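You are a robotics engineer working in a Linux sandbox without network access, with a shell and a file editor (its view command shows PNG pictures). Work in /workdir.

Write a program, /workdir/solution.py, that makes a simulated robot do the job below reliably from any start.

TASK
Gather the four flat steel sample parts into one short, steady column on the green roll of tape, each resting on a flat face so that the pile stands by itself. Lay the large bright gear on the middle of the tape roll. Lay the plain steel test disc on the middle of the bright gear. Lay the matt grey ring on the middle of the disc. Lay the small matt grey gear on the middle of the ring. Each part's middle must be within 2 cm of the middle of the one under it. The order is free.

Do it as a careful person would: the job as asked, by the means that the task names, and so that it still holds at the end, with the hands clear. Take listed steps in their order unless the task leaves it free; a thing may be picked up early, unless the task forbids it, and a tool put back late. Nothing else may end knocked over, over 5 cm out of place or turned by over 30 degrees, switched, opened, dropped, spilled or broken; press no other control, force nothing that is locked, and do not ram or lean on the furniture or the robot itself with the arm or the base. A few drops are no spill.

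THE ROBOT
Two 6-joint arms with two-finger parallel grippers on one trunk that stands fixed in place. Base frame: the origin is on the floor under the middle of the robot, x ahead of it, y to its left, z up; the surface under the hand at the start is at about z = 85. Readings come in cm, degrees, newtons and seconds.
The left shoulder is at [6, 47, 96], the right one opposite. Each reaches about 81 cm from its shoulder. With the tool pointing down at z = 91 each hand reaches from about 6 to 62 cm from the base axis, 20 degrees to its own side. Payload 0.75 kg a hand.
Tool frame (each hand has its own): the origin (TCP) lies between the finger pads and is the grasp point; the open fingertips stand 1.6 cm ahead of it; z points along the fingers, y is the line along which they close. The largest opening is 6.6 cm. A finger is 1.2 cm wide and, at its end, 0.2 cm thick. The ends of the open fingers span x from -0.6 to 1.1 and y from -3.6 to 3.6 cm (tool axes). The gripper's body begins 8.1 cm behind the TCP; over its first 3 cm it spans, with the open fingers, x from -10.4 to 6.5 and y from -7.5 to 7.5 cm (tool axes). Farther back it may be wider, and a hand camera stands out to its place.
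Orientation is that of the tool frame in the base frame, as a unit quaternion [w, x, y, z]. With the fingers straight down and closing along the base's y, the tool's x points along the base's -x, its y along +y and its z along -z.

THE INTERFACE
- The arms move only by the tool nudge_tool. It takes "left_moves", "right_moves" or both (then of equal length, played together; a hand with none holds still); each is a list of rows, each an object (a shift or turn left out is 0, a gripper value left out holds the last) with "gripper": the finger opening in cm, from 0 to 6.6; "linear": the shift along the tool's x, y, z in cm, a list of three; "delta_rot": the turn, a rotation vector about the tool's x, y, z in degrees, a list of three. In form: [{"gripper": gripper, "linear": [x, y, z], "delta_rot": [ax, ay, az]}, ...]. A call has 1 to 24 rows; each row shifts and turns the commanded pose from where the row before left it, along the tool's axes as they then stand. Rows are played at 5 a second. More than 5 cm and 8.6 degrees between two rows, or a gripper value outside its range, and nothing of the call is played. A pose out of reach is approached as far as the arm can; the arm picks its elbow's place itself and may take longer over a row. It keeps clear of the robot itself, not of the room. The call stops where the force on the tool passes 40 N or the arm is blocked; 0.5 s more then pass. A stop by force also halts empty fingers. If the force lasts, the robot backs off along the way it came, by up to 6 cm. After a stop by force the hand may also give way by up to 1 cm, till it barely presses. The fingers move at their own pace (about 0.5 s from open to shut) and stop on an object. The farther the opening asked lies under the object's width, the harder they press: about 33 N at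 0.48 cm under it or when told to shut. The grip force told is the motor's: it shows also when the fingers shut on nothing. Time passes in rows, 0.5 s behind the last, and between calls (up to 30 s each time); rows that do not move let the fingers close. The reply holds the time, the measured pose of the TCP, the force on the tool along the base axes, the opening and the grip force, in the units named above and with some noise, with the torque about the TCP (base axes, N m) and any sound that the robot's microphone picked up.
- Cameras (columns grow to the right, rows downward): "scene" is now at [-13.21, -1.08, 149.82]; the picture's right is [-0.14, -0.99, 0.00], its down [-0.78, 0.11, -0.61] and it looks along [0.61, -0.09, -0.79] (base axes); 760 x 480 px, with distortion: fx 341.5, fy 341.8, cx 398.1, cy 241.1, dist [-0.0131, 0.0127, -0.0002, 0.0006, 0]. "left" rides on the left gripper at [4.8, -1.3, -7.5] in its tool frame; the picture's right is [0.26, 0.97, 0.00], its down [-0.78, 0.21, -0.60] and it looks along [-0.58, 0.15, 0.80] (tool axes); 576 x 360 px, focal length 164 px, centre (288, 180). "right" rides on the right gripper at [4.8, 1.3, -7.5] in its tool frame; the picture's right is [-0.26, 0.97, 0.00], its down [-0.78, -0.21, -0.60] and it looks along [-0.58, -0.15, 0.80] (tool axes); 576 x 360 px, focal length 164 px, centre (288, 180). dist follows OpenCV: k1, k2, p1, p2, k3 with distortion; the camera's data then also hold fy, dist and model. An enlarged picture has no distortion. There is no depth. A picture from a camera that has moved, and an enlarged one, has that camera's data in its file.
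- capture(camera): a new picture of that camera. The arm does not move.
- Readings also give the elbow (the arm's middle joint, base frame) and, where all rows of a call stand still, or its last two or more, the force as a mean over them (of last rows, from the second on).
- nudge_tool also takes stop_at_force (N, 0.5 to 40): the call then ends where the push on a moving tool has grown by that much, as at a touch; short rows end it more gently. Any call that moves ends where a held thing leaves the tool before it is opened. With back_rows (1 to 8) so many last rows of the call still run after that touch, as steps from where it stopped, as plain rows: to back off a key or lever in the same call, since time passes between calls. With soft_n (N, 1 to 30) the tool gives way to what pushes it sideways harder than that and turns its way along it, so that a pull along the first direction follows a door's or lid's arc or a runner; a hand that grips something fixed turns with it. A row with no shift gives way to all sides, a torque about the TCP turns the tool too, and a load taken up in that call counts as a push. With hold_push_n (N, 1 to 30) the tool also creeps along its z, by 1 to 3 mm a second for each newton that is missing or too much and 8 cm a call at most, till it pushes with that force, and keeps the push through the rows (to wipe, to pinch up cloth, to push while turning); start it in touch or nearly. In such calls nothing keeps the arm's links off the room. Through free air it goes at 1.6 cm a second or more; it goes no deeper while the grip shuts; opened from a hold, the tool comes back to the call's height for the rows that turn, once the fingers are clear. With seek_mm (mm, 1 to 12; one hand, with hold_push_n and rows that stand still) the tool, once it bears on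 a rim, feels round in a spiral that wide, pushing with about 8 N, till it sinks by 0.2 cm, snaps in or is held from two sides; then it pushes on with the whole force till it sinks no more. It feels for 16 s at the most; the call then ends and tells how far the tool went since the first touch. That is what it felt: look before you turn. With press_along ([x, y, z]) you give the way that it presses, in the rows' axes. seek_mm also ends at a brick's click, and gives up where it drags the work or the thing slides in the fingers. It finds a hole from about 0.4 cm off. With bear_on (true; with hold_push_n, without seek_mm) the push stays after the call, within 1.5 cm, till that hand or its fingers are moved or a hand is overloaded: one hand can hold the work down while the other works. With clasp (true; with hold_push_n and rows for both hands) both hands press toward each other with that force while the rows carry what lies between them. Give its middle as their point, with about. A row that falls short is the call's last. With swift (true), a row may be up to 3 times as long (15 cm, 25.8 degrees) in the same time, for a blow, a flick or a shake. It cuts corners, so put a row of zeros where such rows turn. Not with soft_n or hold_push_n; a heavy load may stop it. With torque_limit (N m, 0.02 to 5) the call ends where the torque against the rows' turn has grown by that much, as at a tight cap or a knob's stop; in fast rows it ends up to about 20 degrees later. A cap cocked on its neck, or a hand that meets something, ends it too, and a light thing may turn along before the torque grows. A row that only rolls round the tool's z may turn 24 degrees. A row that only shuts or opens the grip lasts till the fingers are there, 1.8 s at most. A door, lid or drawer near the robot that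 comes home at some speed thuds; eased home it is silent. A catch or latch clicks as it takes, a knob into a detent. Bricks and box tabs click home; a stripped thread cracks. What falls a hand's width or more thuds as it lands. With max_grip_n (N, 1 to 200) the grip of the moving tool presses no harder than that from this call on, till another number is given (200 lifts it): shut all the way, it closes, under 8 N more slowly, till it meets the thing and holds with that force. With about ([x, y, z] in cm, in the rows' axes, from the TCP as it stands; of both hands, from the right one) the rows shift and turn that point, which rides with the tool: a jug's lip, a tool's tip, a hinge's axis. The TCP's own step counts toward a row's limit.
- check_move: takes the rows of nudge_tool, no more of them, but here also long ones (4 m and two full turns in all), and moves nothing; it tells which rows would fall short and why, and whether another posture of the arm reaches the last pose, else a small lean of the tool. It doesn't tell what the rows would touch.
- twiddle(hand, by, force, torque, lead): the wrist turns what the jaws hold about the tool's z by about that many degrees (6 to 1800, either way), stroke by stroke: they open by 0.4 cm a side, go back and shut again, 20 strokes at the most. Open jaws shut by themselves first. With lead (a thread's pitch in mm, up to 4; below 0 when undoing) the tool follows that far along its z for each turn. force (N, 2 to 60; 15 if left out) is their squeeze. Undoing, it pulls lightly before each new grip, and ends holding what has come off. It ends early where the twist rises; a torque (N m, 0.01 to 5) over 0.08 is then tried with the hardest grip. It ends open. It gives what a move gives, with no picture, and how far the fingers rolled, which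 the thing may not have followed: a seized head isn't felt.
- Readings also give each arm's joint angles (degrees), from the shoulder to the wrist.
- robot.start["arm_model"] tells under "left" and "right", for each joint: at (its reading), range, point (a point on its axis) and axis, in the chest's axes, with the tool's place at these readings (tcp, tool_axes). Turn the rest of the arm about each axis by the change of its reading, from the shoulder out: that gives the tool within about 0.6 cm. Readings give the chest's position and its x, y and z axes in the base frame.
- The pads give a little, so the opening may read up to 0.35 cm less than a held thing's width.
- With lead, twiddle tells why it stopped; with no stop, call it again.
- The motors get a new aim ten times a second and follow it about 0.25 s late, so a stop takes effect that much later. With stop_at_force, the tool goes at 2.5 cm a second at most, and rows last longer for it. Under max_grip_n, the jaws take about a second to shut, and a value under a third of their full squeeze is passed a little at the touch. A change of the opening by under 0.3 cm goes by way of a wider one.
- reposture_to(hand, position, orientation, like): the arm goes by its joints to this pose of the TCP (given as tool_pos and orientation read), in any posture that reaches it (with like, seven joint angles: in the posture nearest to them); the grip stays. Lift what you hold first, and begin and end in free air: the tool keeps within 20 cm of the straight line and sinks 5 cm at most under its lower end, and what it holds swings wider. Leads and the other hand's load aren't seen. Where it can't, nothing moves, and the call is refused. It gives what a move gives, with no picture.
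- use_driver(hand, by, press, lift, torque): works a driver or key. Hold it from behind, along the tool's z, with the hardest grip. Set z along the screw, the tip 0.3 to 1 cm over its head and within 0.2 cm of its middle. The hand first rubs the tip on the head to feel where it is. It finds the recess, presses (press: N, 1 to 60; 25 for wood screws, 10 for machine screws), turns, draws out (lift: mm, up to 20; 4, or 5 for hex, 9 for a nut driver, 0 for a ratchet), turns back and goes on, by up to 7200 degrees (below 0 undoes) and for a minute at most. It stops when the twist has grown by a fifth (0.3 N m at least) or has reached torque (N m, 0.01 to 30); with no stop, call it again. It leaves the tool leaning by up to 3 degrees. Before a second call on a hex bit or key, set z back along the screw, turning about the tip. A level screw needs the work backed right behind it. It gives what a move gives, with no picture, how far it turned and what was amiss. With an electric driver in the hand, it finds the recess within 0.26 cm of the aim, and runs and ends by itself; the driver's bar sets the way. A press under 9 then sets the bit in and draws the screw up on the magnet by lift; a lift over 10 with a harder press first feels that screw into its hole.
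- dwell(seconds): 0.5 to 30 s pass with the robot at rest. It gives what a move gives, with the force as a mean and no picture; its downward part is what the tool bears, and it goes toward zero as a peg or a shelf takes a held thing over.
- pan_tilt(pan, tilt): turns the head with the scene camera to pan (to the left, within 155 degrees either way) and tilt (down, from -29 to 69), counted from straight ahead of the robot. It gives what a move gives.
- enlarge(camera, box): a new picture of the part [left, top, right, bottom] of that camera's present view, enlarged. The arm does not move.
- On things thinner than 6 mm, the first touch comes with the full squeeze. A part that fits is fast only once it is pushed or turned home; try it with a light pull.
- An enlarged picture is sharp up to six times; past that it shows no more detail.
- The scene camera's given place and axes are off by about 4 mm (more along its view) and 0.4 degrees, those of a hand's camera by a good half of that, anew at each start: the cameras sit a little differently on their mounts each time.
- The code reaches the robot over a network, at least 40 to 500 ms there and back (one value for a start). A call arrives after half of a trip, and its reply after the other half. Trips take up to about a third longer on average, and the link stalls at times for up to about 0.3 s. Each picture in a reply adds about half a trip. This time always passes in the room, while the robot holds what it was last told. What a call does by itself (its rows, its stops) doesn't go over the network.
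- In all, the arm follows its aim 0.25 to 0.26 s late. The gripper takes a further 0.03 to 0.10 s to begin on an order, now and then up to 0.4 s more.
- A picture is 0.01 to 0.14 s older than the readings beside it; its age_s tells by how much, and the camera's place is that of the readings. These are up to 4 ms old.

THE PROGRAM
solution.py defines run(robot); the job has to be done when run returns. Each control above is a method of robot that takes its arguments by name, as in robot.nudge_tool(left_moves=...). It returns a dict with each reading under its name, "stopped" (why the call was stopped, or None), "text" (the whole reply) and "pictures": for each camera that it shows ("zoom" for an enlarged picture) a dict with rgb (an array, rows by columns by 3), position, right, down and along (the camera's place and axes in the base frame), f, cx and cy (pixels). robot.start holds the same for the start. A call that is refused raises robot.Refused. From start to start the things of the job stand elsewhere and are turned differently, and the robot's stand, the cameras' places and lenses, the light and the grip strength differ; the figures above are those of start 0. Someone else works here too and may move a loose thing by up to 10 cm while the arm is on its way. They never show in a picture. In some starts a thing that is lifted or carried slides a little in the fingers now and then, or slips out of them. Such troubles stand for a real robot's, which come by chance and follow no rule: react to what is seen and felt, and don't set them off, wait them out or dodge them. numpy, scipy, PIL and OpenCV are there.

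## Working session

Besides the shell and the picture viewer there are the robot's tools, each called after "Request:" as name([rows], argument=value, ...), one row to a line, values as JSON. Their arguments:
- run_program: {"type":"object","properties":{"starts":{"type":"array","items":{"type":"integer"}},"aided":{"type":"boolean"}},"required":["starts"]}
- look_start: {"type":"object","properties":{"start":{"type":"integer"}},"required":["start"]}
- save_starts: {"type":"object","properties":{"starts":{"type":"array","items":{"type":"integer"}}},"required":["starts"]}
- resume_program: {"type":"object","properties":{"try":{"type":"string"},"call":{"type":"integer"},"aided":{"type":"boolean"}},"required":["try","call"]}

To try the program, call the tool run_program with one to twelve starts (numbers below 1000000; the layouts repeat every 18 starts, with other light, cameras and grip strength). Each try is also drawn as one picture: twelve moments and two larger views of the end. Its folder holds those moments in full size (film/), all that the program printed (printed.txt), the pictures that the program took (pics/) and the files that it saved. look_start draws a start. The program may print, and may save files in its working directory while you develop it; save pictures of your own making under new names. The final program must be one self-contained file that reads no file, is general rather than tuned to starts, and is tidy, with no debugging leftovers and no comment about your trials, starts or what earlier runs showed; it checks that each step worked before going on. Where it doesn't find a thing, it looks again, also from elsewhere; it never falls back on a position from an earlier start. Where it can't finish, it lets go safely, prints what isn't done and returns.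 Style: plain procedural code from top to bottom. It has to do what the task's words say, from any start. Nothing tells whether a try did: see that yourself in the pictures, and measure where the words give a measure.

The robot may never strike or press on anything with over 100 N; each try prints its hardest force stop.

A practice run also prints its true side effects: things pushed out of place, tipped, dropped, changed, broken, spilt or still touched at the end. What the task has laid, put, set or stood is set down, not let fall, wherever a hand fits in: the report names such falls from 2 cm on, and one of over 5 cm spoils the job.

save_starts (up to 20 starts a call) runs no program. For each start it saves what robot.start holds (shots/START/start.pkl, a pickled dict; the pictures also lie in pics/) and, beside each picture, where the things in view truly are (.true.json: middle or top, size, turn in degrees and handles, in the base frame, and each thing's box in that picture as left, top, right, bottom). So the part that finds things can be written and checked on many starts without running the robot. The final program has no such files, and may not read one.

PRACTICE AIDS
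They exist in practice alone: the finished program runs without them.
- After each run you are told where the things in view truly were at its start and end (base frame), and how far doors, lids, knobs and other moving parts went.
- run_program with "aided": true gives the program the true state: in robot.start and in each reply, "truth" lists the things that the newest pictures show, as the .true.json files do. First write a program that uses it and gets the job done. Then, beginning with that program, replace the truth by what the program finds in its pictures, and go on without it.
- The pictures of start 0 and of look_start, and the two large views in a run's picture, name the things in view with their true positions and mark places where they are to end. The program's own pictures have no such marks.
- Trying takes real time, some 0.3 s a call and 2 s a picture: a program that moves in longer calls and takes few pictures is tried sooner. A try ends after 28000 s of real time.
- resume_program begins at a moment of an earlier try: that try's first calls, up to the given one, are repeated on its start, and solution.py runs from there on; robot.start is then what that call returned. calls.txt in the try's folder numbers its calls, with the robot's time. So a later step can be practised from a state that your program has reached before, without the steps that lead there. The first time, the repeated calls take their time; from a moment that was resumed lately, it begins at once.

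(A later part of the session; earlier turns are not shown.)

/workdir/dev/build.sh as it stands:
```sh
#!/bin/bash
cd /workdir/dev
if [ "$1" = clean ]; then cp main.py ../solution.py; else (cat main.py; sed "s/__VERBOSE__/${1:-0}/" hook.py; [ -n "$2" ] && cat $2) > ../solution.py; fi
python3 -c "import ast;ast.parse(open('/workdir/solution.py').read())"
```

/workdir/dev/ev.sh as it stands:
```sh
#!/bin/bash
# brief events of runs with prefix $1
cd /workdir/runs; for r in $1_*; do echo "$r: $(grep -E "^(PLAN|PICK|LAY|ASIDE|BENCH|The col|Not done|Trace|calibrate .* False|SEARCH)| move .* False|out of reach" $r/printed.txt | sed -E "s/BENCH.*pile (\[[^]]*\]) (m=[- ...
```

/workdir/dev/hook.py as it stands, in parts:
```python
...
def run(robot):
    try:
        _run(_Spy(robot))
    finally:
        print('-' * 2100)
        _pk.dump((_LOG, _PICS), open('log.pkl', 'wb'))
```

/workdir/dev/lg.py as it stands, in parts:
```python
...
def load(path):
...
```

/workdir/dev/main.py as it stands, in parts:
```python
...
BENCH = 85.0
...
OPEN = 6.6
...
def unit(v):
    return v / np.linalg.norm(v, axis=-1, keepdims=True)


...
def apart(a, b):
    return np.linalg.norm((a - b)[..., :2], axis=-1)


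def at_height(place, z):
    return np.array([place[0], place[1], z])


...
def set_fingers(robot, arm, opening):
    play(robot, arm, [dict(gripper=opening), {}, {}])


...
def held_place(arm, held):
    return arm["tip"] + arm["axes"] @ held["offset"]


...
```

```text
truly, parts that move: zero count button slides from 0 (shut) to 4 (open) mm: -0 at the start, -0 to -0 on the way, -0 at the end; cell lamp switch turns from 0 (shut) to 90 (open) degrees: 90 at the start, 90 to 90 on the way, 90 at the end; top tool cabinet drawer slides from 0 (shut) to 375 (open) mm: 0 at the start, 0 to 0 on the way, 0 at the end; stop button slides from 0 (shut) to 4 (open) mm: -0 at the start, -0 to -0 on the way, -0 at the end; start button slides from 0 (shut) to 4 (open) mm: -0 at the start, -0 to -0 on the way, -0 at the end
=6.63 g=0.0 F=[13.7, 12.9, 0.8] []
  #154 move right True to [ 40.   -44.16  99.  ] err [-0.01 -0.03 -0.06] rot [2.3 0.2 0.2] elbow 124 w=6.63
BENCH #160 tape [49.91 -1.54 86.9 ] pile [1, 2, 3, 4] m=0.39 top [ 0.   -0.07  3.7 ] edge 30.5 [] 
      TRUE it[50.0, -1.0, 85.9]/0 bg[50.1, -1.1, 87.4]/0 td[50.0, -1.0, 88.1]/0 mr[49.9, -1.0, 89.0]/0 mg[50.1, -1.1, 90.1]/0
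The column stands on the tape.
------------------------------------------------------------------------------------------------------------------------------------------------------------------------------------------------------------------------------------------------------------------------------------------------------------------------------------------------------------------------------------------------------------------------------------------------------------------------------------------------------------------------------------------------------------------------------------------------------------------------------------------------------------------------------------------------------------------------------------------------------------------------------------------------------------------------------------------------------------------------------------------------------------------------------------------------------------------------------------------------------------------------------------------------------------------------------------------------------------------------------------------------------------------------------------------------------------------------------------------------------------------------------------------------------------------------------------------------------------------------------------------------------------------------------------------------------------------------------------------------------------------------------------------------------------------------------------------------------------------------------------------------------------------------------------------------------------------------------------------------------------------------------------------------------------------------------------------------------------------------------------------------------------------------------------------------------------------------------------------------------------------------------------------------------------------------------------------------------------------------------------------------------------------------------------

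start 10: the program ran to its end; ended at 160 s after 118 calls; force stops 0; side effects: none; picture: runs/006_start10/film.png
truly, at the start (base frame, cm): bright gear middle [42.5, -8.8, 85.5], turned -140.0 degrees; insulating tape middle [45.0, -1.0, 85.9], turned -90.0 degrees; test disc middle [30.4, -12.9, 85.2], turned 107.0 degrees; matt ring middle [33.7, 26.5, 85.6], turned 109.0 degrees; matt gear middle [42.3, 9.2, 85.5], turned -42.0 degrees; nut middle [55.0, -11.0, 85.4], turned -90.0 degrees; finished parts tray middle [56.3, 16.0, 86.1], turned -90.0 degrees; test disc tray middle [58.5, -36.0, 85.9], turned -90.0 degrees
truly, at the end (base frame, cm): bright gear middle [45.1, -1.0, 87.4], turned -136.0 degrees; insulating tape middle [45.0, -1.0, 85.9], turned -90.0 degrees; test disc middle [45.2, -0.8, 88.1], turned 103.0 degrees; matt ring middle [44.8, -1.1, 89.0], turned 107.0 degrees; matt gear middle [45.0, -1.2, 90.1], turned -46.0 degrees; raw parts tray middle [56.5, 45.0, 86.1], turned -90.0 degrees; test disc tray middle [58.5, -36.0, 85.9], turned -90.0 degrees; reject tray middle [58.0, -60.0, 86.5], turned -90.0 degrees; nail brush middle [55.0, 67.0, 86.7], turned -10.0 degrees; finished parts tray middle [56.3, 16.0, 86.1], turned -90.0 degrees; rubber stamp middle [58.0, -75.0, 88.9], turned -82.0 degrees; zero count button middle [78.4, -43.5, 92.5], slid to -0.0 (shut 0.0, open 0.4); nut middle [55.0, -11.0, 85.4], turned -90.0 degrees; cell lamp switch middle [78.2, -50.5, 92.7], turned to 90.0 degrees (shut 0.0, open 90.0); stop button middle [78.4, -36.5, 92.5], slid to -0.0 (shut 0.0, open 0.4); reset button middle [78.4, -57.5, 92.5], slid to -0.0 (shut 0.0, open 0.4)
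truly, parts that move: pressure knob turns from 0 (shut) to 320 (open) degrees: 240 at the start, 240 to 240 on the way, 240 at the end; zero count button slides from 0 (shut) to 4 (open) mm: -0 at the start, -0 to -0 on the way, -0 at the end; stop button slides from 0 (shut) to 4 (open) mm: -0 at the start, -0 to -0 on the way, -0 at the end; reset button slides from 0 (shut) to 4 (open) mm: -0 at the start, -0 to -0 on the way, -0 at the end; start button slides from 0 (shut) to 4 (open) mm: -0 at the start, -0 to -0 on the way, -0 at the end; cell lamp switch turns from 0 (shut) to 90 (open) degrees: 90 at the start, 90 to 90 on the way, 90 at the end; top tool cabinet drawer slides from 0 (shut) to 375 (open) mm: 0 at the start, 0 to 0 on the way, 0 at the end
 w=6.58 g=0.0 F=[3.7, -6.2, 2.4] []
  #112 move left True to [40.   44.19 99.  ] err [-0.12  0.01  0.03] rot [-0.3 -0.   0. ] elbow 124 w=6.58
BENCH #118 tape [44.84 -1.89 86.9 ] pile [1, 2, 3, 4] m=0.47 top [-0.02 -0.18  3.7 ] edge 25.5 [] 
      TRUE it[45.0, -1.0, 85.9]/0 bg[45.1, -1.0, 87.4]/0 td[45.2, -0.8, 88.1]/0 mr[44.8, -1.1, 89.0]/0 mg[45.0, -1.2, 90.1]/0
The column stands on the tape.
------------------------------------------------------------------------------------------------------------------------------------------------------------------------------------------------------------------------------------------------------------------------------------------------------------------------------------------------------------------------------------------------------------------------------------------------------------------------------------------------------------------------------------------------------------------------------------------------------------------------------------------------------------------------------------------------------------------------------------------------------------------------------------------------------------------------------------------------------------------------------------------------------------------------------------------------------------------------------------------------------------------------------------------------------------------------------------------------------------------------------------------------------------------------------------------------------------------------------------------------------------------------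------------------------------------------------------------------------------------------------------------------------------------------------------------------------------------------------------------------------------------------------------------------------------------------------------------------------------------------------------------------------------------------------------------------------------------------------------------------------------------------------------------------------------------------------------------------------------------------------------------------------------------------------------------------------------------------------------------------------------------------------------------------------------------------------------------------------------------------------------------------------------------------------------------

start 11: the program ran to its end; ended at 161 s after 122 calls; force stops 0; side effects: none; picture: runs/006_start11/film.png
truly, at the start (base frame, cm): bright gear middle [49.1, -8.8, 85.5], turned 121.0 degrees; insulating tape middle [45.0, -1.0, 85.9], turned -90.0 degrees; test disc middle [28.6, 0.9, 85.2], turned 123.0 degrees; matt ring middle [35.1, 4.7, 85.6], turned 2.0 degrees; matt gear middle [44.1, 7.4, 85.5], turned 84.0 degrees; nut middle [55.0, -11.0, 85.4], turned -90.0 degrees; finished parts tray middle [56.3, 16.0, 86.1], turned -90.0 degrees; test disc tray middle [58.5, -36.0, 85.9], turned -90.0 degrees
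truly, at the end (base frame, cm): bright gear middle [44.9, -1.0, 87.4], turned 119.0 degrees; insulating tape middle [45.0, -1.0, 85.9], turned -90.0 degrees; test disc middle [44.8, -1.0, 88.1], turned 108.0 degrees; matt ring middle [44.4, -1.2, 89.0], turned -14.0 degrees; matt gear middle [44.6, -1.1, 90.1], turned 68.0 degrees; raw parts tray middle [56.5, 45.0, 86.1], turned -90.0 degrees; test disc tray middle [58.5, -36.0, 85.9], turned -90.0 degrees; reject tray middle [58.0, -60.0, 86.5], turned -90.0 degrees; nail brush middle [55.0, 67.0, 86.7], turned -10.0 degrees; finished parts tray middle [56.3, 16.0, 86.1], turned -90.0 degrees; rubber stamp middle [58.0, -75.0, 88.9], turned -82.0 degrees; zero count button middle [78.4, -43.5, 92.5], slid to -0.0 (shut 0.0, open 0.4); cell lamp switch middle [78.2, -50.5, 92.7], turned to 90.0 degrees (shut 0.0, open 90.0); nut middle [55.0, -11.0, 85.4], turned -90.0 degrees; stop button middle [78.4, -36.5, 92.5], slid to -0.0 (shut 0.0, open 0.4); reset button middle [78.4, -57.5, 92.5], slid to -0.0 (shut 0.0, open 0.4)
truly, parts that move: pressure knob turns from 0 (shut) to 320 (open) degrees: 240 at the start, 240 to 240 on the way, 240 at the end; zero count button slides from 0 (shut) to 4 (open) mm: -0 at the start, -0 to -0 on the way, -0 at the end; cell lamp switch turns from 0 (shut) to 90 (open) degrees: 90 at the start, 90 to 90 on the way, 90 at the end; stop button slides from 0 (shut) to 4 (open) mm: -0 at the start, -0 to -0 on the way, -0 at the end; start button slides from 0 (shut) to 4 (open) mm: -0 at the start, -0 to -0 on the way, -0 at the end; reset button slides from 0 (shut) to 4 (open) mm: -0 at the start, -0 to -0 on the way, -0 at the end; main switch turns from 0 (shut) to 90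 (open) degrees: 90 at the start, 90 to 90 on the way, 90 at the end; top tool cabinet drawer slides from 0 (shut) to 375 (open) mm: 0 at the start, 0 to 0 on the way, 0 at the end
w=6.55 g=0.1 F=[-8.1, 8.7, -4.5] []
  #116 move left True to [40.   44.18 99.  ] err [-0.04  0.02  0.11] rot [-0.7 -0.2  0. ] elbow 123 w=6.55
BENCH #122 tape [44.61 -1.27 86.9 ] pile [1, 2, 3, 4] m=0.34 top [-0.52 -0.12  3.7 ] edge 25.0 [] 
      TRUE it[45.0, -1.0, 85.9]/0 bg[44.9, -1.0, 87.4]/0 td[44.8, -1.0, 88.1]/0 mr[44.4, -1.2, 89.0]/0 mg[44.6, -1.1, 90.1]/0
The column stands on the tape.
--------------------------------------------------------------------------------------------------------------------------------------------------------------------------------------------------------------------------------------------------------------------------------------------------------------------------------------------------------------------------------------------------------------------------------------------------------------------------------------------------------------------------------------------------------------------------------------------------------------------------------------------------------------------------------------------------------------------------------------------------------------------------------------------------------------------------------------------------------------------------------------------------------------------------------------------------------------------------------------------------------------------------------------------------------------------------------------------------------------------------------------------------------------------------------------------------------------------------------------------------------------------------------------------------------------------------------------------------------------------------------------------------------------------------------------------------------------------------------------------------------------------------------------------------------------------------------------------------------------------------------------------------------------------------------------------------------------------------------------------------------------------------------------------------------------------------------------------------------------------------------------------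----------------------------------------------------------------------------------------------------------------------------------------------------------------------------------------------------------------------------------------------------------------------------------------

start 12: the program ran to its end; ended at 168 s after 114 calls; force stops 0; side effects: none; picture: runs/006_start12/film.png
truly, at the start (base frame, cm): bright gear middle [27.8, -5.2, 85.5], turned -57.0 degrees; insulating tape middle [45.0, -1.0, 85.9], turned -90.0 degrees; test disc middle [27.0, -16.8, 85.2], turned -147.0 degrees; matt ring middle [28.6, 23.5, 85.6], turned 45.0 degrees; matt gear middle [33.5, 5.1, 85.5], turned 13.0 degrees; nut middle [55.0, -11.0, 85.4], turned -90.0 degrees; finished parts tray middle [56.3, 16.0, 86.1], turned -90.0 degrees; raw parts tray middle [56.5, 45.0, 86.1], turned -90.0 degrees; test disc tray middle [58.5, -36.0, 85.9], turned -90.0 degrees
truly, at the end (base frame, cm): bright gear middle [44.9, -0.8, 87.4], turned -60.0 degrees; insulating tape middle [45.0, -1.0, 85.9], turned -90.0 degrees; test disc middle [44.8, -0.8, 88.1], turned -153.0 degrees; matt ring middle [44.8, -0.7, 89.0], turned 39.0 degrees; matt gear middle [45.2, -0.8, 90.1], turned 0.0 degrees; raw parts tray middle [56.5, 45.0, 86.1], turned -90.0 degrees; test disc tray middle [58.5, -36.0, 85.9], turned -90.0 degrees; reject tray middle [58.0, -60.0, 86.5], turned -90.0 degrees; nail brush middle [55.0, 67.0, 86.7], turned -10.0 degrees; finished parts tray middle [56.3, 16.0, 86.1], turned -90.0 degrees; rubber stamp middle [58.0, -75.0, 88.9], turned -82.0 degrees; zero count button middle [78.3, -43.5, 92.5], slid to -0.0 (shut 0.0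, open 0.4); cell lamp switch middle [78.2, -50.5, 92.7], turned to 90.0 degrees (shut 0.0, open 90.0); nut middle [55.0, -11.0, 85.4], turned -90.0 degrees; stop button middle [78.3, -36.5, 92.5], slid to -0.0 (shut 0.0, open 0.4); reset button middle [78.3, -57.5, 92.5], slid to -0.0 (shut 0.0, open 0.4)
truly, parts that move: pressure knob turns from 0 (shut) to 320 (open) degrees: 240 at the start, 240 to 240 on the way, 240 at the end; zero count button slides from 0 (shut) to 4 (open) mm: -0 at the start, -0 to -0 on the way, -0 at the end; cell lamp switch turns from 0 (shut) to 90 (open) degrees: 90 at the start, 90 to 90 on the way, 90 at the end; stop button slides from 0 (shut) to 4 (open) mm: -0 at the start, -0 to -0 on the way, -0 at the end; reset button slides from 0 (shut) to 4 (open) mm: -0 at the start, -0 to -0 on the way, -0 at the end; start button slides from 0 (shut) to 4 (open) mm: -0 at the start, -0 to -0 on the way, -0 at the end; top tool cabinet drawer slides from 0 (shut) to 375 (open) mm: 0 at the start, 0 to 0 on the way, 0 at the end
w=6.59 g=0.1 F=[3.3, 3.4, -1.4] []
  #108 move right True to [ 40.   -44.19  99.  ] err [ 0.06 -0.22  0.12] rot [ 0.4 -0.2  0.2] elbow 123 w=6.59
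BENCH #114 tape [44.94 -1.54 86.9 ] pile [1, 2, 3, 4] m=0.47 top [0.22 0.26 3.7 ] edge 25.5 [] 
      TRUE it[45.0, -1.0, 85.9]/0 bg[44.9, -0.8, 87.4]/0 td[44.8, -0.8, 88.1]/0 mr[44.8, -0.7, 89.0]/0 mg[45.2, -0.8, 90.1]/0
The column stands on the tape.
------------------------------------------------------------------------------------------------------------------------------------------------------------------------------------------------------------------------------------------------------------------------------------------------------------------------------------------------------------------------------------------------------------------------------------------------------------------------------------------------------------------------------------------------------------------------------------------------------------------------------------------------------------------------------------------------------------------------------------------------------------------------------------------------------------------------------------------------------------------------------------------------------------------------------------------------------------------------------------------------------------------------------------------------------------------------------------------------------------------------------------------------------------------------------------------------------------------------------------------------------------------------------------------------------------------------------------------------------------------------------------------------------------------------------------------------------------------------------------------------------------------------------------------------------------------------------------------------------------------------------------------------------------------------------------------------------------------------------------------------------------------------------------------------------------------------------------------------------------------------------------------------------------------------------------------------------------------------------------------------------------------------------------------------------------------------------------------------------------------------------------------------------------------------------------

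start 13: the program ran to its end; ended at 184 s after 113 calls; force stops 0; side effects: none; picture: runs/006_start13/film.png
truly, at the start (base frame, cm): bright gear middle [31.8, -17.1, 85.5], turned 149.0 degrees; insulating tape middle [45.0, -6.0, 85.9], turned -90.0 degrees; test disc middle [46.1, -20.0, 85.2], turned 23.0 degrees; matt ring middle [34.4, 10.3, 85.6], turned 66.0 degrees; matt gear middle [32.9, -1.1, 85.5], turned -85.0 degrees; finished parts tray middle [56.3, 11.0, 86.1], turned -90.0 degrees; nut middle [55.0, -16.0, 85.4], turned -90.0 degrees; test disc tray middle [58.5, -41.0, 85.9], turned -90.0 degrees
truly, at the end (base frame, cm): bright gear middle [45.0, -6.1, 87.4], turned 146.0 degrees; insulating tape middle [45.0, -6.0, 85.9], turned -90.0 degrees; test disc middle [44.9, -6.2, 88.1], turned 36.0 degrees; matt ring middle [44.7, -6.3, 89.0], turned 49.0 degrees; matt gear middle [44.9, -6.1, 90.1], turned -98.0 degrees; raw parts tray middle [56.5, 40.0, 86.1], turned -90.0 degrees; test disc tray middle [58.5, -41.0, 85.9], turned -90.0 degrees; nail brush middle [55.0, 62.0, 86.7], turned -10.0 degrees; reject tray middle [58.0, -65.0, 86.5], turned -90.0 degrees; nut middle [55.0, -16.0, 85.4], turned -90.0 degrees; stop button middle [78.3, -41.5, 92.5], slid to -0.0 (shut 0.0, open 0.4); zero count button middle [78.3, -48.5, 92.5], slid to -0.0 (shut 0.0, open 0.4); finished parts tray middle [56.3, 11.0, 86.1], turned -90.0 degrees; start button middle [78.3, -34.5, 92.5], slid to -0.0 (shut 0.0, open 0.4); cell lamp switch middle [78.2, -55.5, 92.7], turned to 90.0 degrees (shut 0.0, open 90.0); rubber stamp middle [58.0, -80.0, 88.9], turned -82.0 degrees
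truly, parts that move: stop button slides from 0 (shut) to 4 (open) mm: -0 at the start, -0 to -0 on the way, -0 at the end; zero count button slides from 0 (shut) to 4 (open) mm: -0 at the start, -0 to -0 on the way, -0 at the end; start button slides from 0 (shut) to 4 (open) mm: -0 at the start, -0 to -0 on the way, -0 at the end; cell lamp switch turns from 0 (shut) to 90 (open) degrees: 90 at the start, 90 to 90 on the way, 90 at the end; reset button slides from 0 (shut) to 4 (open) mm: -0 at the start, -0 to -0 on the way, -0 at the end; main switch turns from 0 (shut) to 90 (open) degrees: 90 at the start, 90 to 90 on the way, 90 at the end; time dial turns from 0 (shut) to 135 (open) degrees: 45 at the start, 45 to 45 on the way, 45 at the end
58 g=0.2 F=[-0.6, -1.7, 0.2] []
  #107 move right True to [ 40.   -44.18  99.  ] err [-0.1   0.1   0.05] rot [ 0.3 -0.1  0.2] elbow 122 w=6.58
BENCH #113 tape [45.5  -6.22 86.9 ] pile [1, 2, 3, 4] m=0.28 top [-0.1  -0.05  3.7 ] edge 25.5 [] 
      TRUE it[45.0, -6.0, 85.9]/0 bg[45.0, -6.1, 87.4]/0 td[44.9, -6.2, 88.1]/0 mr[44.7, -6.3, 89.0]/0 mg[44.9, -6.1, 90.1]/0
The column stands on the tape.
-------------------------------------------------------------------------------------------------------------------------------------------------------------------------------------------------------------------------------------------------------------------------------------------------------------------------------------------------------------------------------------------------------------------------------------------------------------------------------------------------------------------------------------------------------------------------------------------------------------------------------------------------------------------------------------------------------------------------------------------------------------------------------------------------------------------------------------------------------------------------------------------------------------------------------------------------------------------------------------------------------------------------------------------------------------------------------------------------------------------------------------------------------------------------------------------------------------------------------------------------------------------------------------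-----------------------------------------------------------------------------------------------------------------------------------------------------------------------------------------------------------------------------------------------------------------------------------------------------------------------------------------------------------------------------------------------------------------------------------------------------------------------------------------------------------------------------------------------------------------------------------------------------------------------------------------------------------------------------------------------------------------------------------------------------------------------------------------------------------------------------------------------------------------------------------------------

start 14: the program ran to its end; ended at 217 s after 114 calls; force stops 0; side effects: none; picture: runs/006_start14/film.png
truly, at the start (base frame, cm): bright gear middle [42.7, -10.2, 85.5], turned 37.0 degrees; insulating tape middle [45.0, -1.0, 85.9], turned -90.0 degrees; test disc middle [27.5, -15.8, 85.2], turned 163.0 degrees; matt ring middle [44.3, 16.9, 85.6], turned 162.0 degrees; matt gear middle [42.0, 6.6, 85.5], turned 57.0 degrees; nut middle [55.0, -11.0, 85.4], turned -90.0 degrees; finished parts tray middle [56.3, 16.0, 86.1], turned -90.0 degrees; test disc tray middle [58.5, -36.0, 85.9], turned -90.0 degrees; raw parts tray middle [56.5, 45.0, 86.1], turned -90.0 degrees; start button middle [78.3, -29.5, 92.5], slid to -0.0 (shut 0.0, open 0.4)
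truly, at the end (base frame, cm): bright gear middle [45.1, -0.9, 87.4], turned 41.0 degrees; insulating tape middle [45.0, -1.0, 85.9], turned -90.0 degrees; test disc middle [45.1, -0.8, 88.1], turned 156.0 degrees; matt ring middle [44.9, -0.7, 89.0], turned 140.0 degrees; matt gear middle [45.0, -0.9, 90.1], turned 64.0 degrees; raw parts tray middle [56.5, 45.0, 86.1], turned -90.0 degrees; test disc tray middle [58.5, -36.0, 85.9], turned -90.0 degrees; reject tray middle [58.0, -60.0, 86.5], turned -90.0 degrees; nail brush middle [55.0, 67.0, 86.7], turned -10.0 degrees; finished parts tray middle [56.3, 16.0, 86.1], turned -90.0 degrees; rubber stamp middle [58.0, -75.0, 88.9], turned -82.0 degrees; zero count button middle [78.3, -43.5, 92.5], slid to -0.0 (shut 0.0, open 0.4); cell lamp switch middle [78.2, -50.5, 92.7], turned to 90.0 degrees (shut 0.0, open 90.0); nut middle [55.0, -11.0, 85.4], turned -90.0 degrees; stop button middle [78.3, -36.5, 92.5], slid to -0.0 (shut 0.0, open 0.4); reset button middle [78.3, -57.5, 92.5], slid to -0.0 (shut 0.0, open 0.4)
truly, parts that move: start button slides from 0 (shut) to 4 (open) mm: -0 at the start, -0 to -0 on the way, -0 at the end; pressure knob turns from 0 (shut) to 320 (open) degrees: 240 at the start, 240 to 240 on the way, 240 at the end; zero count button slides from 0 (shut) to 4 (open) mm: -0 at the start, -0 to -0 on the way, -0 at the end; cell lamp switch turns from 0 (shut) to 90 (open) degrees: 90 at the start, 90 to 90 on the way, 90 at the end; stop button slides from 0 (shut) to 4 (open) mm: -0 at the start, -0 to -0 on the way, -0 at the end; reset button slides from 0 (shut) to 4 (open) mm: -0 at the start, -0 to -0 on the way, -0 at the end; amplitude dial turns from 0 (shut) to 90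 (open) degrees: 90 at the start, 90 to 90 on the way, 90 at the end; top tool cabinet drawer slides from 0 (shut) to 375 (open) mm: 0 at the start, 0 to 0 on the way, 0 at the end
ft w=6.59 g=0.1 F=[-0.5, 0.6, -1.6] []
  #108 move left True to [40.   44.17 99.  ] err [ 0.11 -0.03 -0.05] rot [-0.5 -0.2  0. ] elbow 125 w=6.59
BENCH #114 tape [44.5  -0.57 86.9 ] pile [1, 2, 3, 4] m=0.53 top [0.01 0.13 3.7 ] edge 25.0 [] 
      TRUE it[45.0, -1.0, 85.9]/0 bg[45.1, -0.9, 87.4]/0 td[45.1, -0.8, 88.1]/0 mr[44.9, -0.7, 89.0]/0 mg[45.0, -0.9, 90.1]/0
The column stands on the tape.
--------------------------------------------------------------------------------------------------------------------------------------------------------------------------------------------------------------------------------------------------------------------------------------------------------------------------------------------------------------------------------------------------------------------------------------------------------------------------------------------------------------------------------------------------------------------------------------------------------------------------------------------------------------------------------------------------------------------------------------------------------------------------------------------------------------------------------------------------------------------------------------------------------------------------------------------------------------------------------------------------------------------------------------------------------------------------------------------------------------------------------------------------------------------------------------------------------------------------------------------------------------------------------------------------------------------------------------------------------------------------------------------------------------------------------------------------------------------------------------------------------------------------------------------------------------------------------------------------------------------------------------------------------------------------------------------------------------------------------------------------------------------------------------------------------------------------------------------------------------------------------------------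----------------------------------------------------------------------------------------------------------------------------------------------------------------------------------------------------------------------------------------------------------------------------------------

start 15: the program ran to its end; ended at 156 s after 115 calls; force stops 0; side effects: none; picture: runs/006_start15/film.png
truly, at the start (base frame, cm): bright gear middle [41.4, -28.9, 85.5], turned 132.0 degrees; insulating tape middle [45.0, -6.0, 85.9], turned -90.0 degrees; test disc middle [32.7, -14.7, 85.2], turned -3.0 degrees; matt ring middle [30.6, 8.6, 85.6], turned -50.0 degrees; matt gear middle [29.6, -3.2, 85.5], turned 88.0 degrees; nut middle [55.0, -16.0, 85.4], turned -90.0 degrees; finished parts tray middle [56.3, 11.0, 86.1], turned -90.0 degrees; test disc tray middle [58.5, -41.0, 85.9], turned -90.0 degrees
truly, at the end (base frame, cm): bright gear middle [45.1, -5.8, 87.4], turned 151.0 degrees; insulating tape middle [45.0, -6.0, 85.9], turned -90.0 degrees; test disc middle [45.2, -5.8, 88.1], turned -6.0 degrees; matt ring middle [45.3, -5.8, 89.0], turned -64.0 degrees; matt gear middle [45.2, -5.7, 90.1], turned 73.0 degrees; raw parts tray middle [56.5, 40.0, 86.1], turned -90.0 degrees; test disc tray middle [58.5, -41.0, 85.9], turned -90.0 degrees; nail brush middle [55.0, 62.0, 86.7], turned -10.0 degrees; reject tray middle [58.0, -65.0, 86.5], turned -90.0 degrees; nut middle [55.0, -16.0, 85.4], turned -90.0 degrees; pressure knob middle [55.5, 80.0, 99.3], turned to 240.0 degrees (shut 0.0, open 320.0); stop button middle [78.3, -41.5, 92.5], slid to -0.0 (shut 0.0, open 0.4); zero count button middle [78.3, -48.5, 92.5],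 slid to -0.0 (shut 0.0, open 0.4); finished parts tray middle [56.3, 11.0, 86.1], turned -90.0 degrees; start button middle [78.3, -34.5, 92.5], slid to -0.0 (shut 0.0, open 0.4); cell lamp switch middle [78.2, -55.5, 92.7], turned to 90.0 degrees (shut 0.0, open 90.0)
truly, parts that move: pressure knob turns from 0 (shut) to 320 (open) degrees: 240 at the start, 240 to 240 on the way, 240 at the end; stop button slides from 0 (shut) to 4 (open) mm: -0 at the start, -0 to -0 on the way, -0 at the end; zero count button slides from 0 (shut) to 4 (open) mm: -0 at the start, -0 to -0 on the way, -0 at the end; start button slides from 0 (shut) to 4 (open) mm: -0 at the start, -0 to -0 on the way, -0 at the end; cell lamp switch turns from 0 (shut) to 90 (open) degrees: 90 at the start, 90 to 90 on the way, 90 at the end; main switch turns from 0 (shut) to 90 (open) degrees: 90 at the start, 90 to 90 on the way, 90 at the end
 w=6.6 g=0.2 F=[-2.1, 0.1, -1.0] []
  #109 move right True to [ 40.   -44.17  99.  ] err [ 0.06 -0.1   0.2 ] rot [ 0.3 -0.3 -0.5] elbow 122 w=6.6
BENCH #115 tape [45.99 -5.31 86.9 ] pile [1, 2, 3, 4] m=0.23 top [0.3  0.26 3.7 ] edge 26.0 [] 
      TRUE it[45.0, -6.0, 85.9]/0 bg[45.1, -5.8, 87.4]/0 td[45.2, -5.8, 88.1]/0 mr[45.3, -5.8, 89.0]/0 mg[45.2, -5.7, 90.1]/0
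The column stands on the tape.
------------------------------------------------------------------------------------------------------------------------------------------------------------------------------------------------------------------------------------------------------------------------------------------------------------------------------------------------------------------------------------------------------------------------------------------------------------------------------------------------------------------------------------------------------------------------------------------------------------------------------------------------------------------------------------------------------------------------------------------------------------------------------------------------------------------------------------------------------------------------------------------------------------------------------------------------------------------------------------------------------------------------------------------------------------------------------------------------------------------------------------------------------------------------------------------------------------------------------------------------------------------------------------------------------------------------------------------------------------------------------------------------------------------------------------------------------------------------------------------------------------------------------------------------------------------------------------------------------------------------------------------------------------------------------------------------------------------------------------------------------------------------------------------------------------------------------------------------------------------------------------------------------------------------------------------------------------------------------------------------------------------------------------------------------------------------------------------------------------------------------------------------------------------------------------

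start 16: the program ran to its end; ended at 193 s after 145 calls; force stops 0; side effects: none; picture: runs/006_start16/film.png
truly, at the start (base frame, cm): bright gear middle [52.7, -8.0, 85.5], turned 94.0 degrees; insulating tape middle [50.0, -1.0, 85.9], turned -90.0 degrees; test disc middle [49.3, -16.0, 85.2], turned -102.0 degrees; matt ring middle [49.1, 12.3, 85.6], turned -71.0 degrees; matt gear middle [36.5, 6.4, 85.5], turned -112.0 degrees; finished parts tray middle [61.3, 16.0, 86.1], turned -90.0 degrees; rubber stamp middle [63.0, -75.0, 88.9], turned -82.0 degrees; nut middle [60.0, -11.0, 85.4], turned -90.0 degrees; reject tray middle [63.0, -60.0, 86.5], turned -90.0 degrees; job card pad middle [62.0, -86.0, 85.4], turned -93.0 degrees
truly, at the end (base frame, cm): bright gear middle [50.0, -0.7, 87.4], turned 71.0 degrees; insulating tape middle [50.0, -1.0, 85.9], turned -90.0 degrees; test disc middle [50.0, -0.6, 88.1], turned -93.0 degrees; matt ring middle [50.0, -0.5, 89.0], turned -73.0 degrees; matt gear middle [50.3, -0.5, 90.1], turned -116.0 degrees; raw parts tray middle [61.5, 45.0, 86.1], turned -90.0 degrees; test disc tray middle [63.5, -36.0, 85.9], turned -90.0 degrees; reject tray middle [63.0, -60.0, 86.5], turned -90.0 degrees; nail brush middle [60.0, 67.0, 86.7], turned -10.0 degrees; finished parts tray middle [61.3, 16.0, 86.1], turned -90.0 degrees; rubber stamp middle [63.0, -75.0, 88.9], turned -82.0 degrees; nut middle [60.0, -11.0, 85.4], turned -90.0 degrees; zero count button middle [83.3, -43.5, 92.5], slid to -0.0 (shut 0.0, open 0.4); cell lamp switch middle [83.2, -50.5, 92.7], turned to 90.0 degrees (shut 0.0, open 90.0); top tool cabinet drawer middle [46.3, -68.0, 63.8], slid to 0.0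 (shut 0.0, open 37.5); stop button middle [83.3, -36.5, 92.5], slid to -0.0 (shut 0.0, open 0.4)
truly, parts that move: zero count button slides from 0 (shut) to 4 (open) mm: -0 at the start, -0 to -0 on the way, -0 at the end; cell lamp switch turns from 0 (shut) to 90 (open) degrees: 90 at the start, 90 to 90 on the way, 90 at the end; top tool cabinet drawer slides from 0 (shut) to 375 (open) mm: 0 at the start, 0 to 0 on the way, 0 at the end; stop button slides from 0 (shut) to 4 (open) mm: -0 at the start, -0 to -0 on the way, -0 at the end; start button slides from 0 (shut) to 4 (open) mm: -0 at the start, -0 to -0 on the way, -0 at the end; main switch turns from 0 (shut) to 90 (open) degrees: 90 at the start, 90 to 90 on the way, 90 at the end
ft w=6.58 g=0.1 F=[-1.9, 3.4, -3.9] []
  #139 move left True to [40.   44.19 99.  ] err [-0.06  0.1   0.42] rot [-1.7 -0.8 -0. ] elbow 126 w=6.58
BENCH #145 tape [48.87 -0.23 86.9 ] pile [1, 2, 3, 4] m=0.34 top [0.27 0.46 3.7 ] edge 29.5 [] 
      TRUE it[50.0, -1.0, 85.9]/0 bg[50.0, -0.7, 87.4]/0 td[50.0, -0.6, 88.1]/0 mr[50.0, -0.5, 89.0]/0 mg[50.3, -0.5, 90.1]/0
The column stands on the tape.
------------------------------------------------------------------------------------------------------------------------------------------------------------------------------------------------------------------------------------------------------------------------------------------------------------------------------------------------------------------------------------------------------------------------------------------------------------------------------------------------------------------------------------------------------------------------------------------------------------------------------------------------------------------------------------------------------------------------------------------------------------------------------------------------------------------------------------------------------------------------------------------------------------------------------------------------------------------------------------------------------------------------------------------------------------------------------------------------------------------------------------------------------------------------------------------------------------------------------------------------------------------------------------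------------------------------------------------------------------------------------------------------------------------------------------------------------------------------------------------------------------------------------------------------------------------------------------------------------------------------------------------------------------------------------------------------------------------------------------------------------------------------------------------------------------------------------------------------------------------------------------------------------------------------------------------------------------------------------------------------------------------------------------------------------------------------------------------------------------------------------------------------------------------------------------------

start 17: the program ran to its end; ended at 245 s after 162 calls; force stops 0; side effects: none; picture: runs/006_start17/film.png
truly, at the start (base frame, cm): bright gear middle [50.5, -29.2, 85.5], turned 47.0 degrees; insulating tape middle [50.0, -6.0, 85.9], turned -90.0 degrees; test disc middle [34.0, -14.6, 85.2], turned 70.0 degrees; matt ring middle [45.2, 17.5, 85.6], turned 153.0 degrees; matt gear middle [32.3, 7.7, 85.5], turned 26.0 degrees; finished parts tray middle [61.3, 11.0, 86.1], turned -90.0 degrees; rubber stamp middle [63.0, -80.0, 88.9], turned -82.0 degrees; nut middle [60.0, -16.0, 85.4], turned -90.0 degrees; reject tray middle [63.0, -65.0, 86.5], turned -90.0 degrees; job card pad middle [62.0, -91.0, 85.4], turned -93.0 degrees; raw parts tray middle [61.5, 40.0, 86.1], turned -90.0 degrees
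truly, at the end (base frame, cm): bright gear middle [50.0, -5.6, 87.4], turned 67.0 degrees; insulating tape middle [50.0, -6.0, 85.9], turned -90.0 degrees; test disc middle [49.9, -5.6, 88.1], turned 68.0 degrees; matt ring middle [49.8, -5.6, 89.0], turned 140.0 degrees; matt gear middle [49.9, -5.8, 90.1], turned 5.0 degrees; raw parts tray middle [61.5, 40.0, 86.1], turned -90.0 degrees; test disc tray middle [63.5, -41.0, 85.9], turned -90.0 degrees; nail brush middle [60.0, 62.0, 86.7], turned -10.0 degrees; reject tray middle [63.0, -65.0, 86.5], turned -90.0 degrees; nut middle [60.0, -16.0, 85.4], turned -90.0 degrees; pressure knob middle [60.5, 80.0, 99.3], turned to 240.0 degrees (shut 0.0, open 320.0); finished parts tray middle [61.3, 11.0, 86.1], turned -90.0 degrees; stop button middle [83.4, -41.5, 92.5], slid to -0.0 (shut 0.0, open 0.4); zero count button middle [83.4, -48.5, 92.5], slid to -0.0 (shut 0.0, open 0.4); rubber stamp middle [63.0, -80.0, 88.9], turned -82.0 degrees
truly, parts that move: stop button slides from 0 (shut) to 4 (open) mm: -0 at the start, -0 to -0 on the way, -0 at the end; zero count button slides from 0 (shut) to 4 (open) mm: -0 at the start, -0 to -0 on the way, -0 at the end; pressure knob turns from 0 (shut) to 320 (open) degrees: 240 at the start, 240 to 240 on the way, 240 at the end; start button slides from 0 (shut) to 4 (open) mm: -0 at the start, -0 to -0 on the way, -0 at the end; main switch turns from 0 (shut) to 90 (open) degrees: 90 at the start, 90 to 90 on the way, 90 at the end; time dial turns from 0 (shut) to 135 (open) degrees: 45 at the start, 45 to 45 on the way, 45 at the end; top tool cabinet drawer slides from 0 (shut) to 375 (open) mm: 0 at the start, 0 to 0 on the way, 0 at the end
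.54 g=0.0 F=[9.0, 6.6, -1.8] []
  #156 move right True to [ 40.   -44.18  99.  ] err [ 0.11 -0.2   0.43] rot [ 1.6 -0.6  0.2] elbow 124 w=6.54
BENCH #162 tape [49.1  -5.66 86.9 ] pile [1, 2, 3, 4] m=0.44 top [-0.12  0.17  3.7 ] edge 29.5 [] 
      TRUE it[50.0, -6.0, 85.9]/0 bg[50.0, -5.6, 87.4]/0 td[49.9, -5.6, 88.1]/0 mr[49.8, -5.6, 89.0]/0 mg[49.9, -5.8, 90.1]/0
The column stands on the tape.
---------------------------------------------------------------------------------------------------------------------------------------------------------------------------------------------------------------------------------------------------------------------------------------------------------------------------------------------------------------------------------------------------------------------------------------------------------------------------------------------------------------------------------------------------------------------------------------------------------------------------------------------------------------------------------------------------------------------------------------------------------------------------------------------------------------------------------------------------------------------------------------------------------------------------------------------------------------------------------------------------------------------------------------------------------------------------------------------------------------------------------------------------------------------------------------------------------------------------------------------------------------------------------------------------------------------------------------------------------------------------------------------------------------------------------------------------------------------------------------------------------------------------------------------------------------------------------------------------------------------------------------------------------------------------------------------------------------------------------------------------------------------------------------------------------------------------------------------------------------------------------------------------------------------------------------------------------------------------------------------------------------------------------------------------------------------------------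---------------------------------------------------------------------------------------------------
```

```bash
cd /workdir/dev; cp main.py main_v2.py; ./ev.sh 006 | sed 's/swing /s/g; s/lean /l/g; s/room /r/g; s/pick laid/ok/g; s/The column stands on the tape.//; s/right/R/g; s/left/L/g'
```

```text
006_start10: | [] m=0.33 gear R s0 l28 r3.0 ok | [1] m=0.52 disc R s0 l28 r14.01 ok | [1 2] m=0.37 ring L s0 l30 r12.73 ok | [1 2 3] m=0.48 gear L s0 l30 r2.72 ok | [1 2 3 4] m=0.47  
006_start11: | [] m=0.02 gear R s10 l32 r1.19 ok | [1] m=0.57 disc R s0 l28 r3.04 ok | [1 2] m=0.31 ring R s0 l28 r2.27 ok | [1 2 3] m=0.26 gear L s10 l28 r1.29 ok | [1 2 3 4] m=0.34  
006_start12: | [] m=0.44 gear R s0 l28 r2.81 ok | [1] m=0.43 disc R s0 l28 r18.89 ok | [1 2] m=0.31 ring L s0 l28 r14.55 ok | [1 2 3] m=0.47 gear R s0 l28 r3.1 ok | [1 2 3 4] m=0.47  
006_start13: | [] m=0.42 gear R s0 l28 r8.8 ok | [1] m=0.42 disc R s0 l28 r5.47 ok | [1 2] m=0.27 ring R s0 l34 r1.7 ok | [1 2 3] m=0.26 gear R s0 l28 r3.37 ok | [1 2 3 4] m=0.28  
006_start14: | [] m=0.40 gear R s0 l28 r4.07 ok | [1] m=0.64 disc R s0 l28 r18.06 ok | [1 2] m=0.24 ring L s10 l28 r1.67 ok | [1 2 3] m=0.48 gear L s0 l28 r2.83 ok | [1 2 3 4] m=0.53  
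006_start15: | [] m=0.17 gear R s0 l28 r8.64 ok | [1] m=0.41 disc R s0 l28 r6.24 ok | [1 2] m=0.29 ring R s0 l28 r2.73 ok | [1 2 3] m=0.21 gear R s0 l28 r6.08 ok | [1 2 3 4] m=0.23  
006_start16: | [] m=0.11 gear R s30 l32 r1.6 ok | [1] m=0.56 disc R s0 l32 r7.91 ok | [1 2] m=0.27 ring L s0 l32 r1.44 pick   #82 move L False to [48.82  0.2  91.39] err [ 0.02  8.46 -1.47] rot [0.9 1.2 5.4] elbow 85 w=0. LAY False | [1 2] m=0.28 ring L s0 l32 r1.56 ok | [1 2 3] m=0.32 gear L s0 l34 r9.39 ok | [1 2 3 4] m=0.34  
006_start17: | [] m=0.21 gear R s0 l28 r5.9 PICK None | [] m=0.21 gear R s0 l28 r13.25 ok | [1] m=0.51 disc R s0 l28 r12.9 pick   #70 move R False to [49.08 -5.25 90.71] err [-12.25  -7.06  -1.27] rot [-0.6  1.7  5.4] elbow  LAY False | [1] m=0.51 disc R s0 l28 r12.95 ok | [1 2] m=0.37 ring L s0 l42 r5.29 ok | [1 2 3] m=0.28 gear R s0 l28 r10.9 ok | [1 2 3 4] m=0.44  
006_start7: | [] m=0.47 gear R s0 l32 r13.61 ok | [1] m=0.63 disc R s0 l34 r5.89 pick   #50 move R False to [50.43 -0.87 90.85] err [-0.15  0.02 -0.35] rot [0.1 0.4 0.1] elbow 66 w=0 LAY False | [1 2] m=0.43 ring L s0 l40 r3.38 ok | [1 2 3] m=0.50 gear R s0 l34 r3.71 pick   #104 move R False to [50.3  -0.99 92.69] err [-7.26  4.93  0.17] rot [-0.3 -0.3  7.3] elbow 68 LAY False | [1 2 3] m=0.50 gear R s0 l34 r2.98 ok | [1 2 3 4] m=0.54  
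006_start8: | [] m=0.22 gear R s0 l28 r14.27 pick   #20 move R False to [45.1  -0.91 89.12] err [ -4.82 -17.94  -0.76] rot [ -0.5   0.7 -12.3] elb LAY False | [] m=0.22 gear R s0 l28 r12.69 ok | [1] m=0.45 disc R s0 l28 r3.76 ok | [1 2] m=0.33 ring R s0 l28 r6.73 pick   #102 move R False to [45.25 -0.99 90.47] err [-4.03  1.63 -0.55] rot [-0.3 -0.5  4.1] elbow 70 LAY False | [1 2] m=0.33 ring R s0 l28 r2.45 ok | [1 2 3] m=0.47 gear L s0 l30 r12.9 ok | [1 2 3 4] m=0.52  
006_start9: | [] m=0.13 gear R s0 l30 r12.47 pick   #20 move R False to [49.81 -1.61 89.76] err [ -4.83 -19.6   -0.91] rot [ -0.9   1.1 -13.7] elb LAY False | [] m=0.14 gear R s0 l30 r12.32 ok | [1] m=0.64 disc R s0 l32 r3.67 pick   #70 move R False to [50.04 -1.6  90.81] err [-7.42  0.95 -1.37] rot [-1.4  0.4  5.6] elbow 80  LAY False | [1] m=0.64 disc R s0 l32 r3.12 ok | [1 2] m=0.34 ring L s0 l38 r6.56 ok | [1 2 3] m=0.40 gear R s0 l32 r1.86 ok | [1 2 3 4] m=0.39  
```

```bash
cd /workdir/dev; cat > slips.py <<'E'
import sys,glob,re,pickle,numpy as np
np.set_printoptions(precision=1,suppress=True)
N=['insulating tape','bright gear','test disc','matt ring','matt gear']
for r in sorted(glob.glob(f'../runs/{sys.argv[1]}_*')):
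    L,P=pickle.load(open(r+'/log.pkl','rb'))
    prev=None;bad=None
    for e in L:
        if e['tag']=='move' and not e['ok']: bad=e
        if e['tag']=='bench':
            if prev and len(e['pile'])<=len(prev['pile']) or bad:
                for n in N:
                    a,b=np.array(prev['truth'][n]['centre']),np.array(e['truth'][n]['centre'])
                    if np.linalg.norm(a-b)>0.3: print(r[8:],n,'from',a,'hand stop',bad and bad['goal']+bad['err'],'to',b,'tilt',e['truth'][n]['tilt'],'d',round(np.linalg.norm((a-b)[:2]),1),'to tape',round(np.linalg.norm((b-e['truth'][N[0]]['centre'])[:2]),1))
            prev=e;bad=None
E
python3 slips.py 006; grep -h -B1 "move .* False" ../runs/006_start{7,8}/printed.txt | cut -c1-330; grep -n -A3 "^ *49\b" ../runs/006_start7/calls.txt | cut -c1-200
```

```text
006_start17 bright gear from [ 50.5 -29.2  85.5] hand stop None to [ 43.2 -34.8  85.5] tilt 0 d 9.2 to tape 29.6
006_start17 test disc from [ 34.  -14.6  85.2] hand stop [ 36.8 -12.3  89.4] to [ 33.4 -14.   85.2] tilt 0 d 0.8 to tape 18.4
006_start7 test disc from [ 49.  -13.3  85.2] hand stop [50.3 -0.8 90.5] to [50.5 -1.4 88.1] tilt 0 d 12.0 to tape 0.6
006_start7 matt gear from [38.7  6.9 85.5] hand stop [43.   3.9 92.9] to [39.3  5.4 85.5] tilt 0 d 1.6 to tape 12.5
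006_start8 bright gear from [ 36.8 -30.2  85.5] hand stop [ 40.3 -18.9  88.4] to [ 38.  -24.4  85.5] tilt 0 d 5.9 to tape 24.4
006_start8 matt ring from [28.9  6.  85.6] hand stop [41.2  0.6 89.9] to [35.2  4.9 85.6] tilt 0 d 6.4 to tape 11.4
006_start9 test disc from [33.1  0.3 85.2] hand stop [42.6 -0.6 89.4] to [36.3  0.  85.2] tilt 0 d 3.2 to tape 13.7
  #50 t=75.0 right w=0.0 g=14.3 F=[4.7, 6.2, 2.7] ['stopped in row 15 (right hand): the held thing left the tool; the commanded pose is now the measured one']
  #50 move right False to [50.43 -0.87 90.85] err [-0.15  0.02 -0.35] rot [0.1 0.4 0.1] elbow 66 w=0.0
--
  #104 t=154.8 right w=0.0 g=16.6 F=[7.0, 7.9, 1.8] ['stopped in row 10 (right hand): the held thing left the tool; the commanded pose is now the measured one']
  #104 move right False to [50.3  -0.99 92.69] err [-7.26  4.93  0.17] rot [-0.3 -0.3  7.3] elbow 68 w=0.0
--
  #20 t=32.6 right w=0.0 g=26.2 F=[10.8, 11.2, -2.7] ['stopped in row 13 (right hand): the held thing left the tool; the commanded pose is now the measured one']
  #20 move right False to [45.1  -0.91 89.12] err [ -4.82 -17.94  -0.76] rot [ -0.5   0.7 -12.3] elbow 111 w=0.0
--
  #102 t=168.9 right w=0.02 g=25.3 F=[10.2, 14.5, 1.3] ['stopped in row 14 (right hand): the held thing left the tool; the commanded pose is now the measured one']
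  #102 move right False to [45.25 -0.99 90.47] err [-4.03  1.63 -0.55] rot [-0.3 -0.5  4.1] elbow 70 w=0.02
49:49 71.3 s nudge_tool
50-50 75.0 s nudge_tool
51-51 76.7 s nudge_tool
52-52 81.2 s nudge_tool
```

```bash
cd /workdir/dev; cat > drop.py <<'E'

# ---- development: let parts go over the rim of the pile ----
_carry = carry
_DROP = dict(rng=None, n=0, last=False)
def carry(robot, arm, held, foot, *a, **k):
    if _DROP['rng'] is None: _DROP['rng'] = np.random.default_rng(int(robot.start['pictures']['scene']['f'] * 1000))
    rng = _DROP['rng']
    if foot[2] > BENCH + 1 and _DROP['n'] < 4 and apart(held_place(arm, held), foot) > 5 and rng.random() < 0.5:
        _DROP['n'] += 1
        d = rng.uniform(2.2, 4.6)
        print('DROP', held['shape'], round(d, 1))
        _carry(robot, arm, held, foot + d * unit(at_height(held_place(arm, held) - foot, 0)), *a, **k)
        set_fingers(robot, arm, OPEN)
        return False
    return _carry(robot, arm, held, foot, *a, **k)
E
sed -i "s/print('-' \* 2100)/print('-' * 1990)/" hook.py; ./build.sh 0 drop.py
```

```text
(no output)
```

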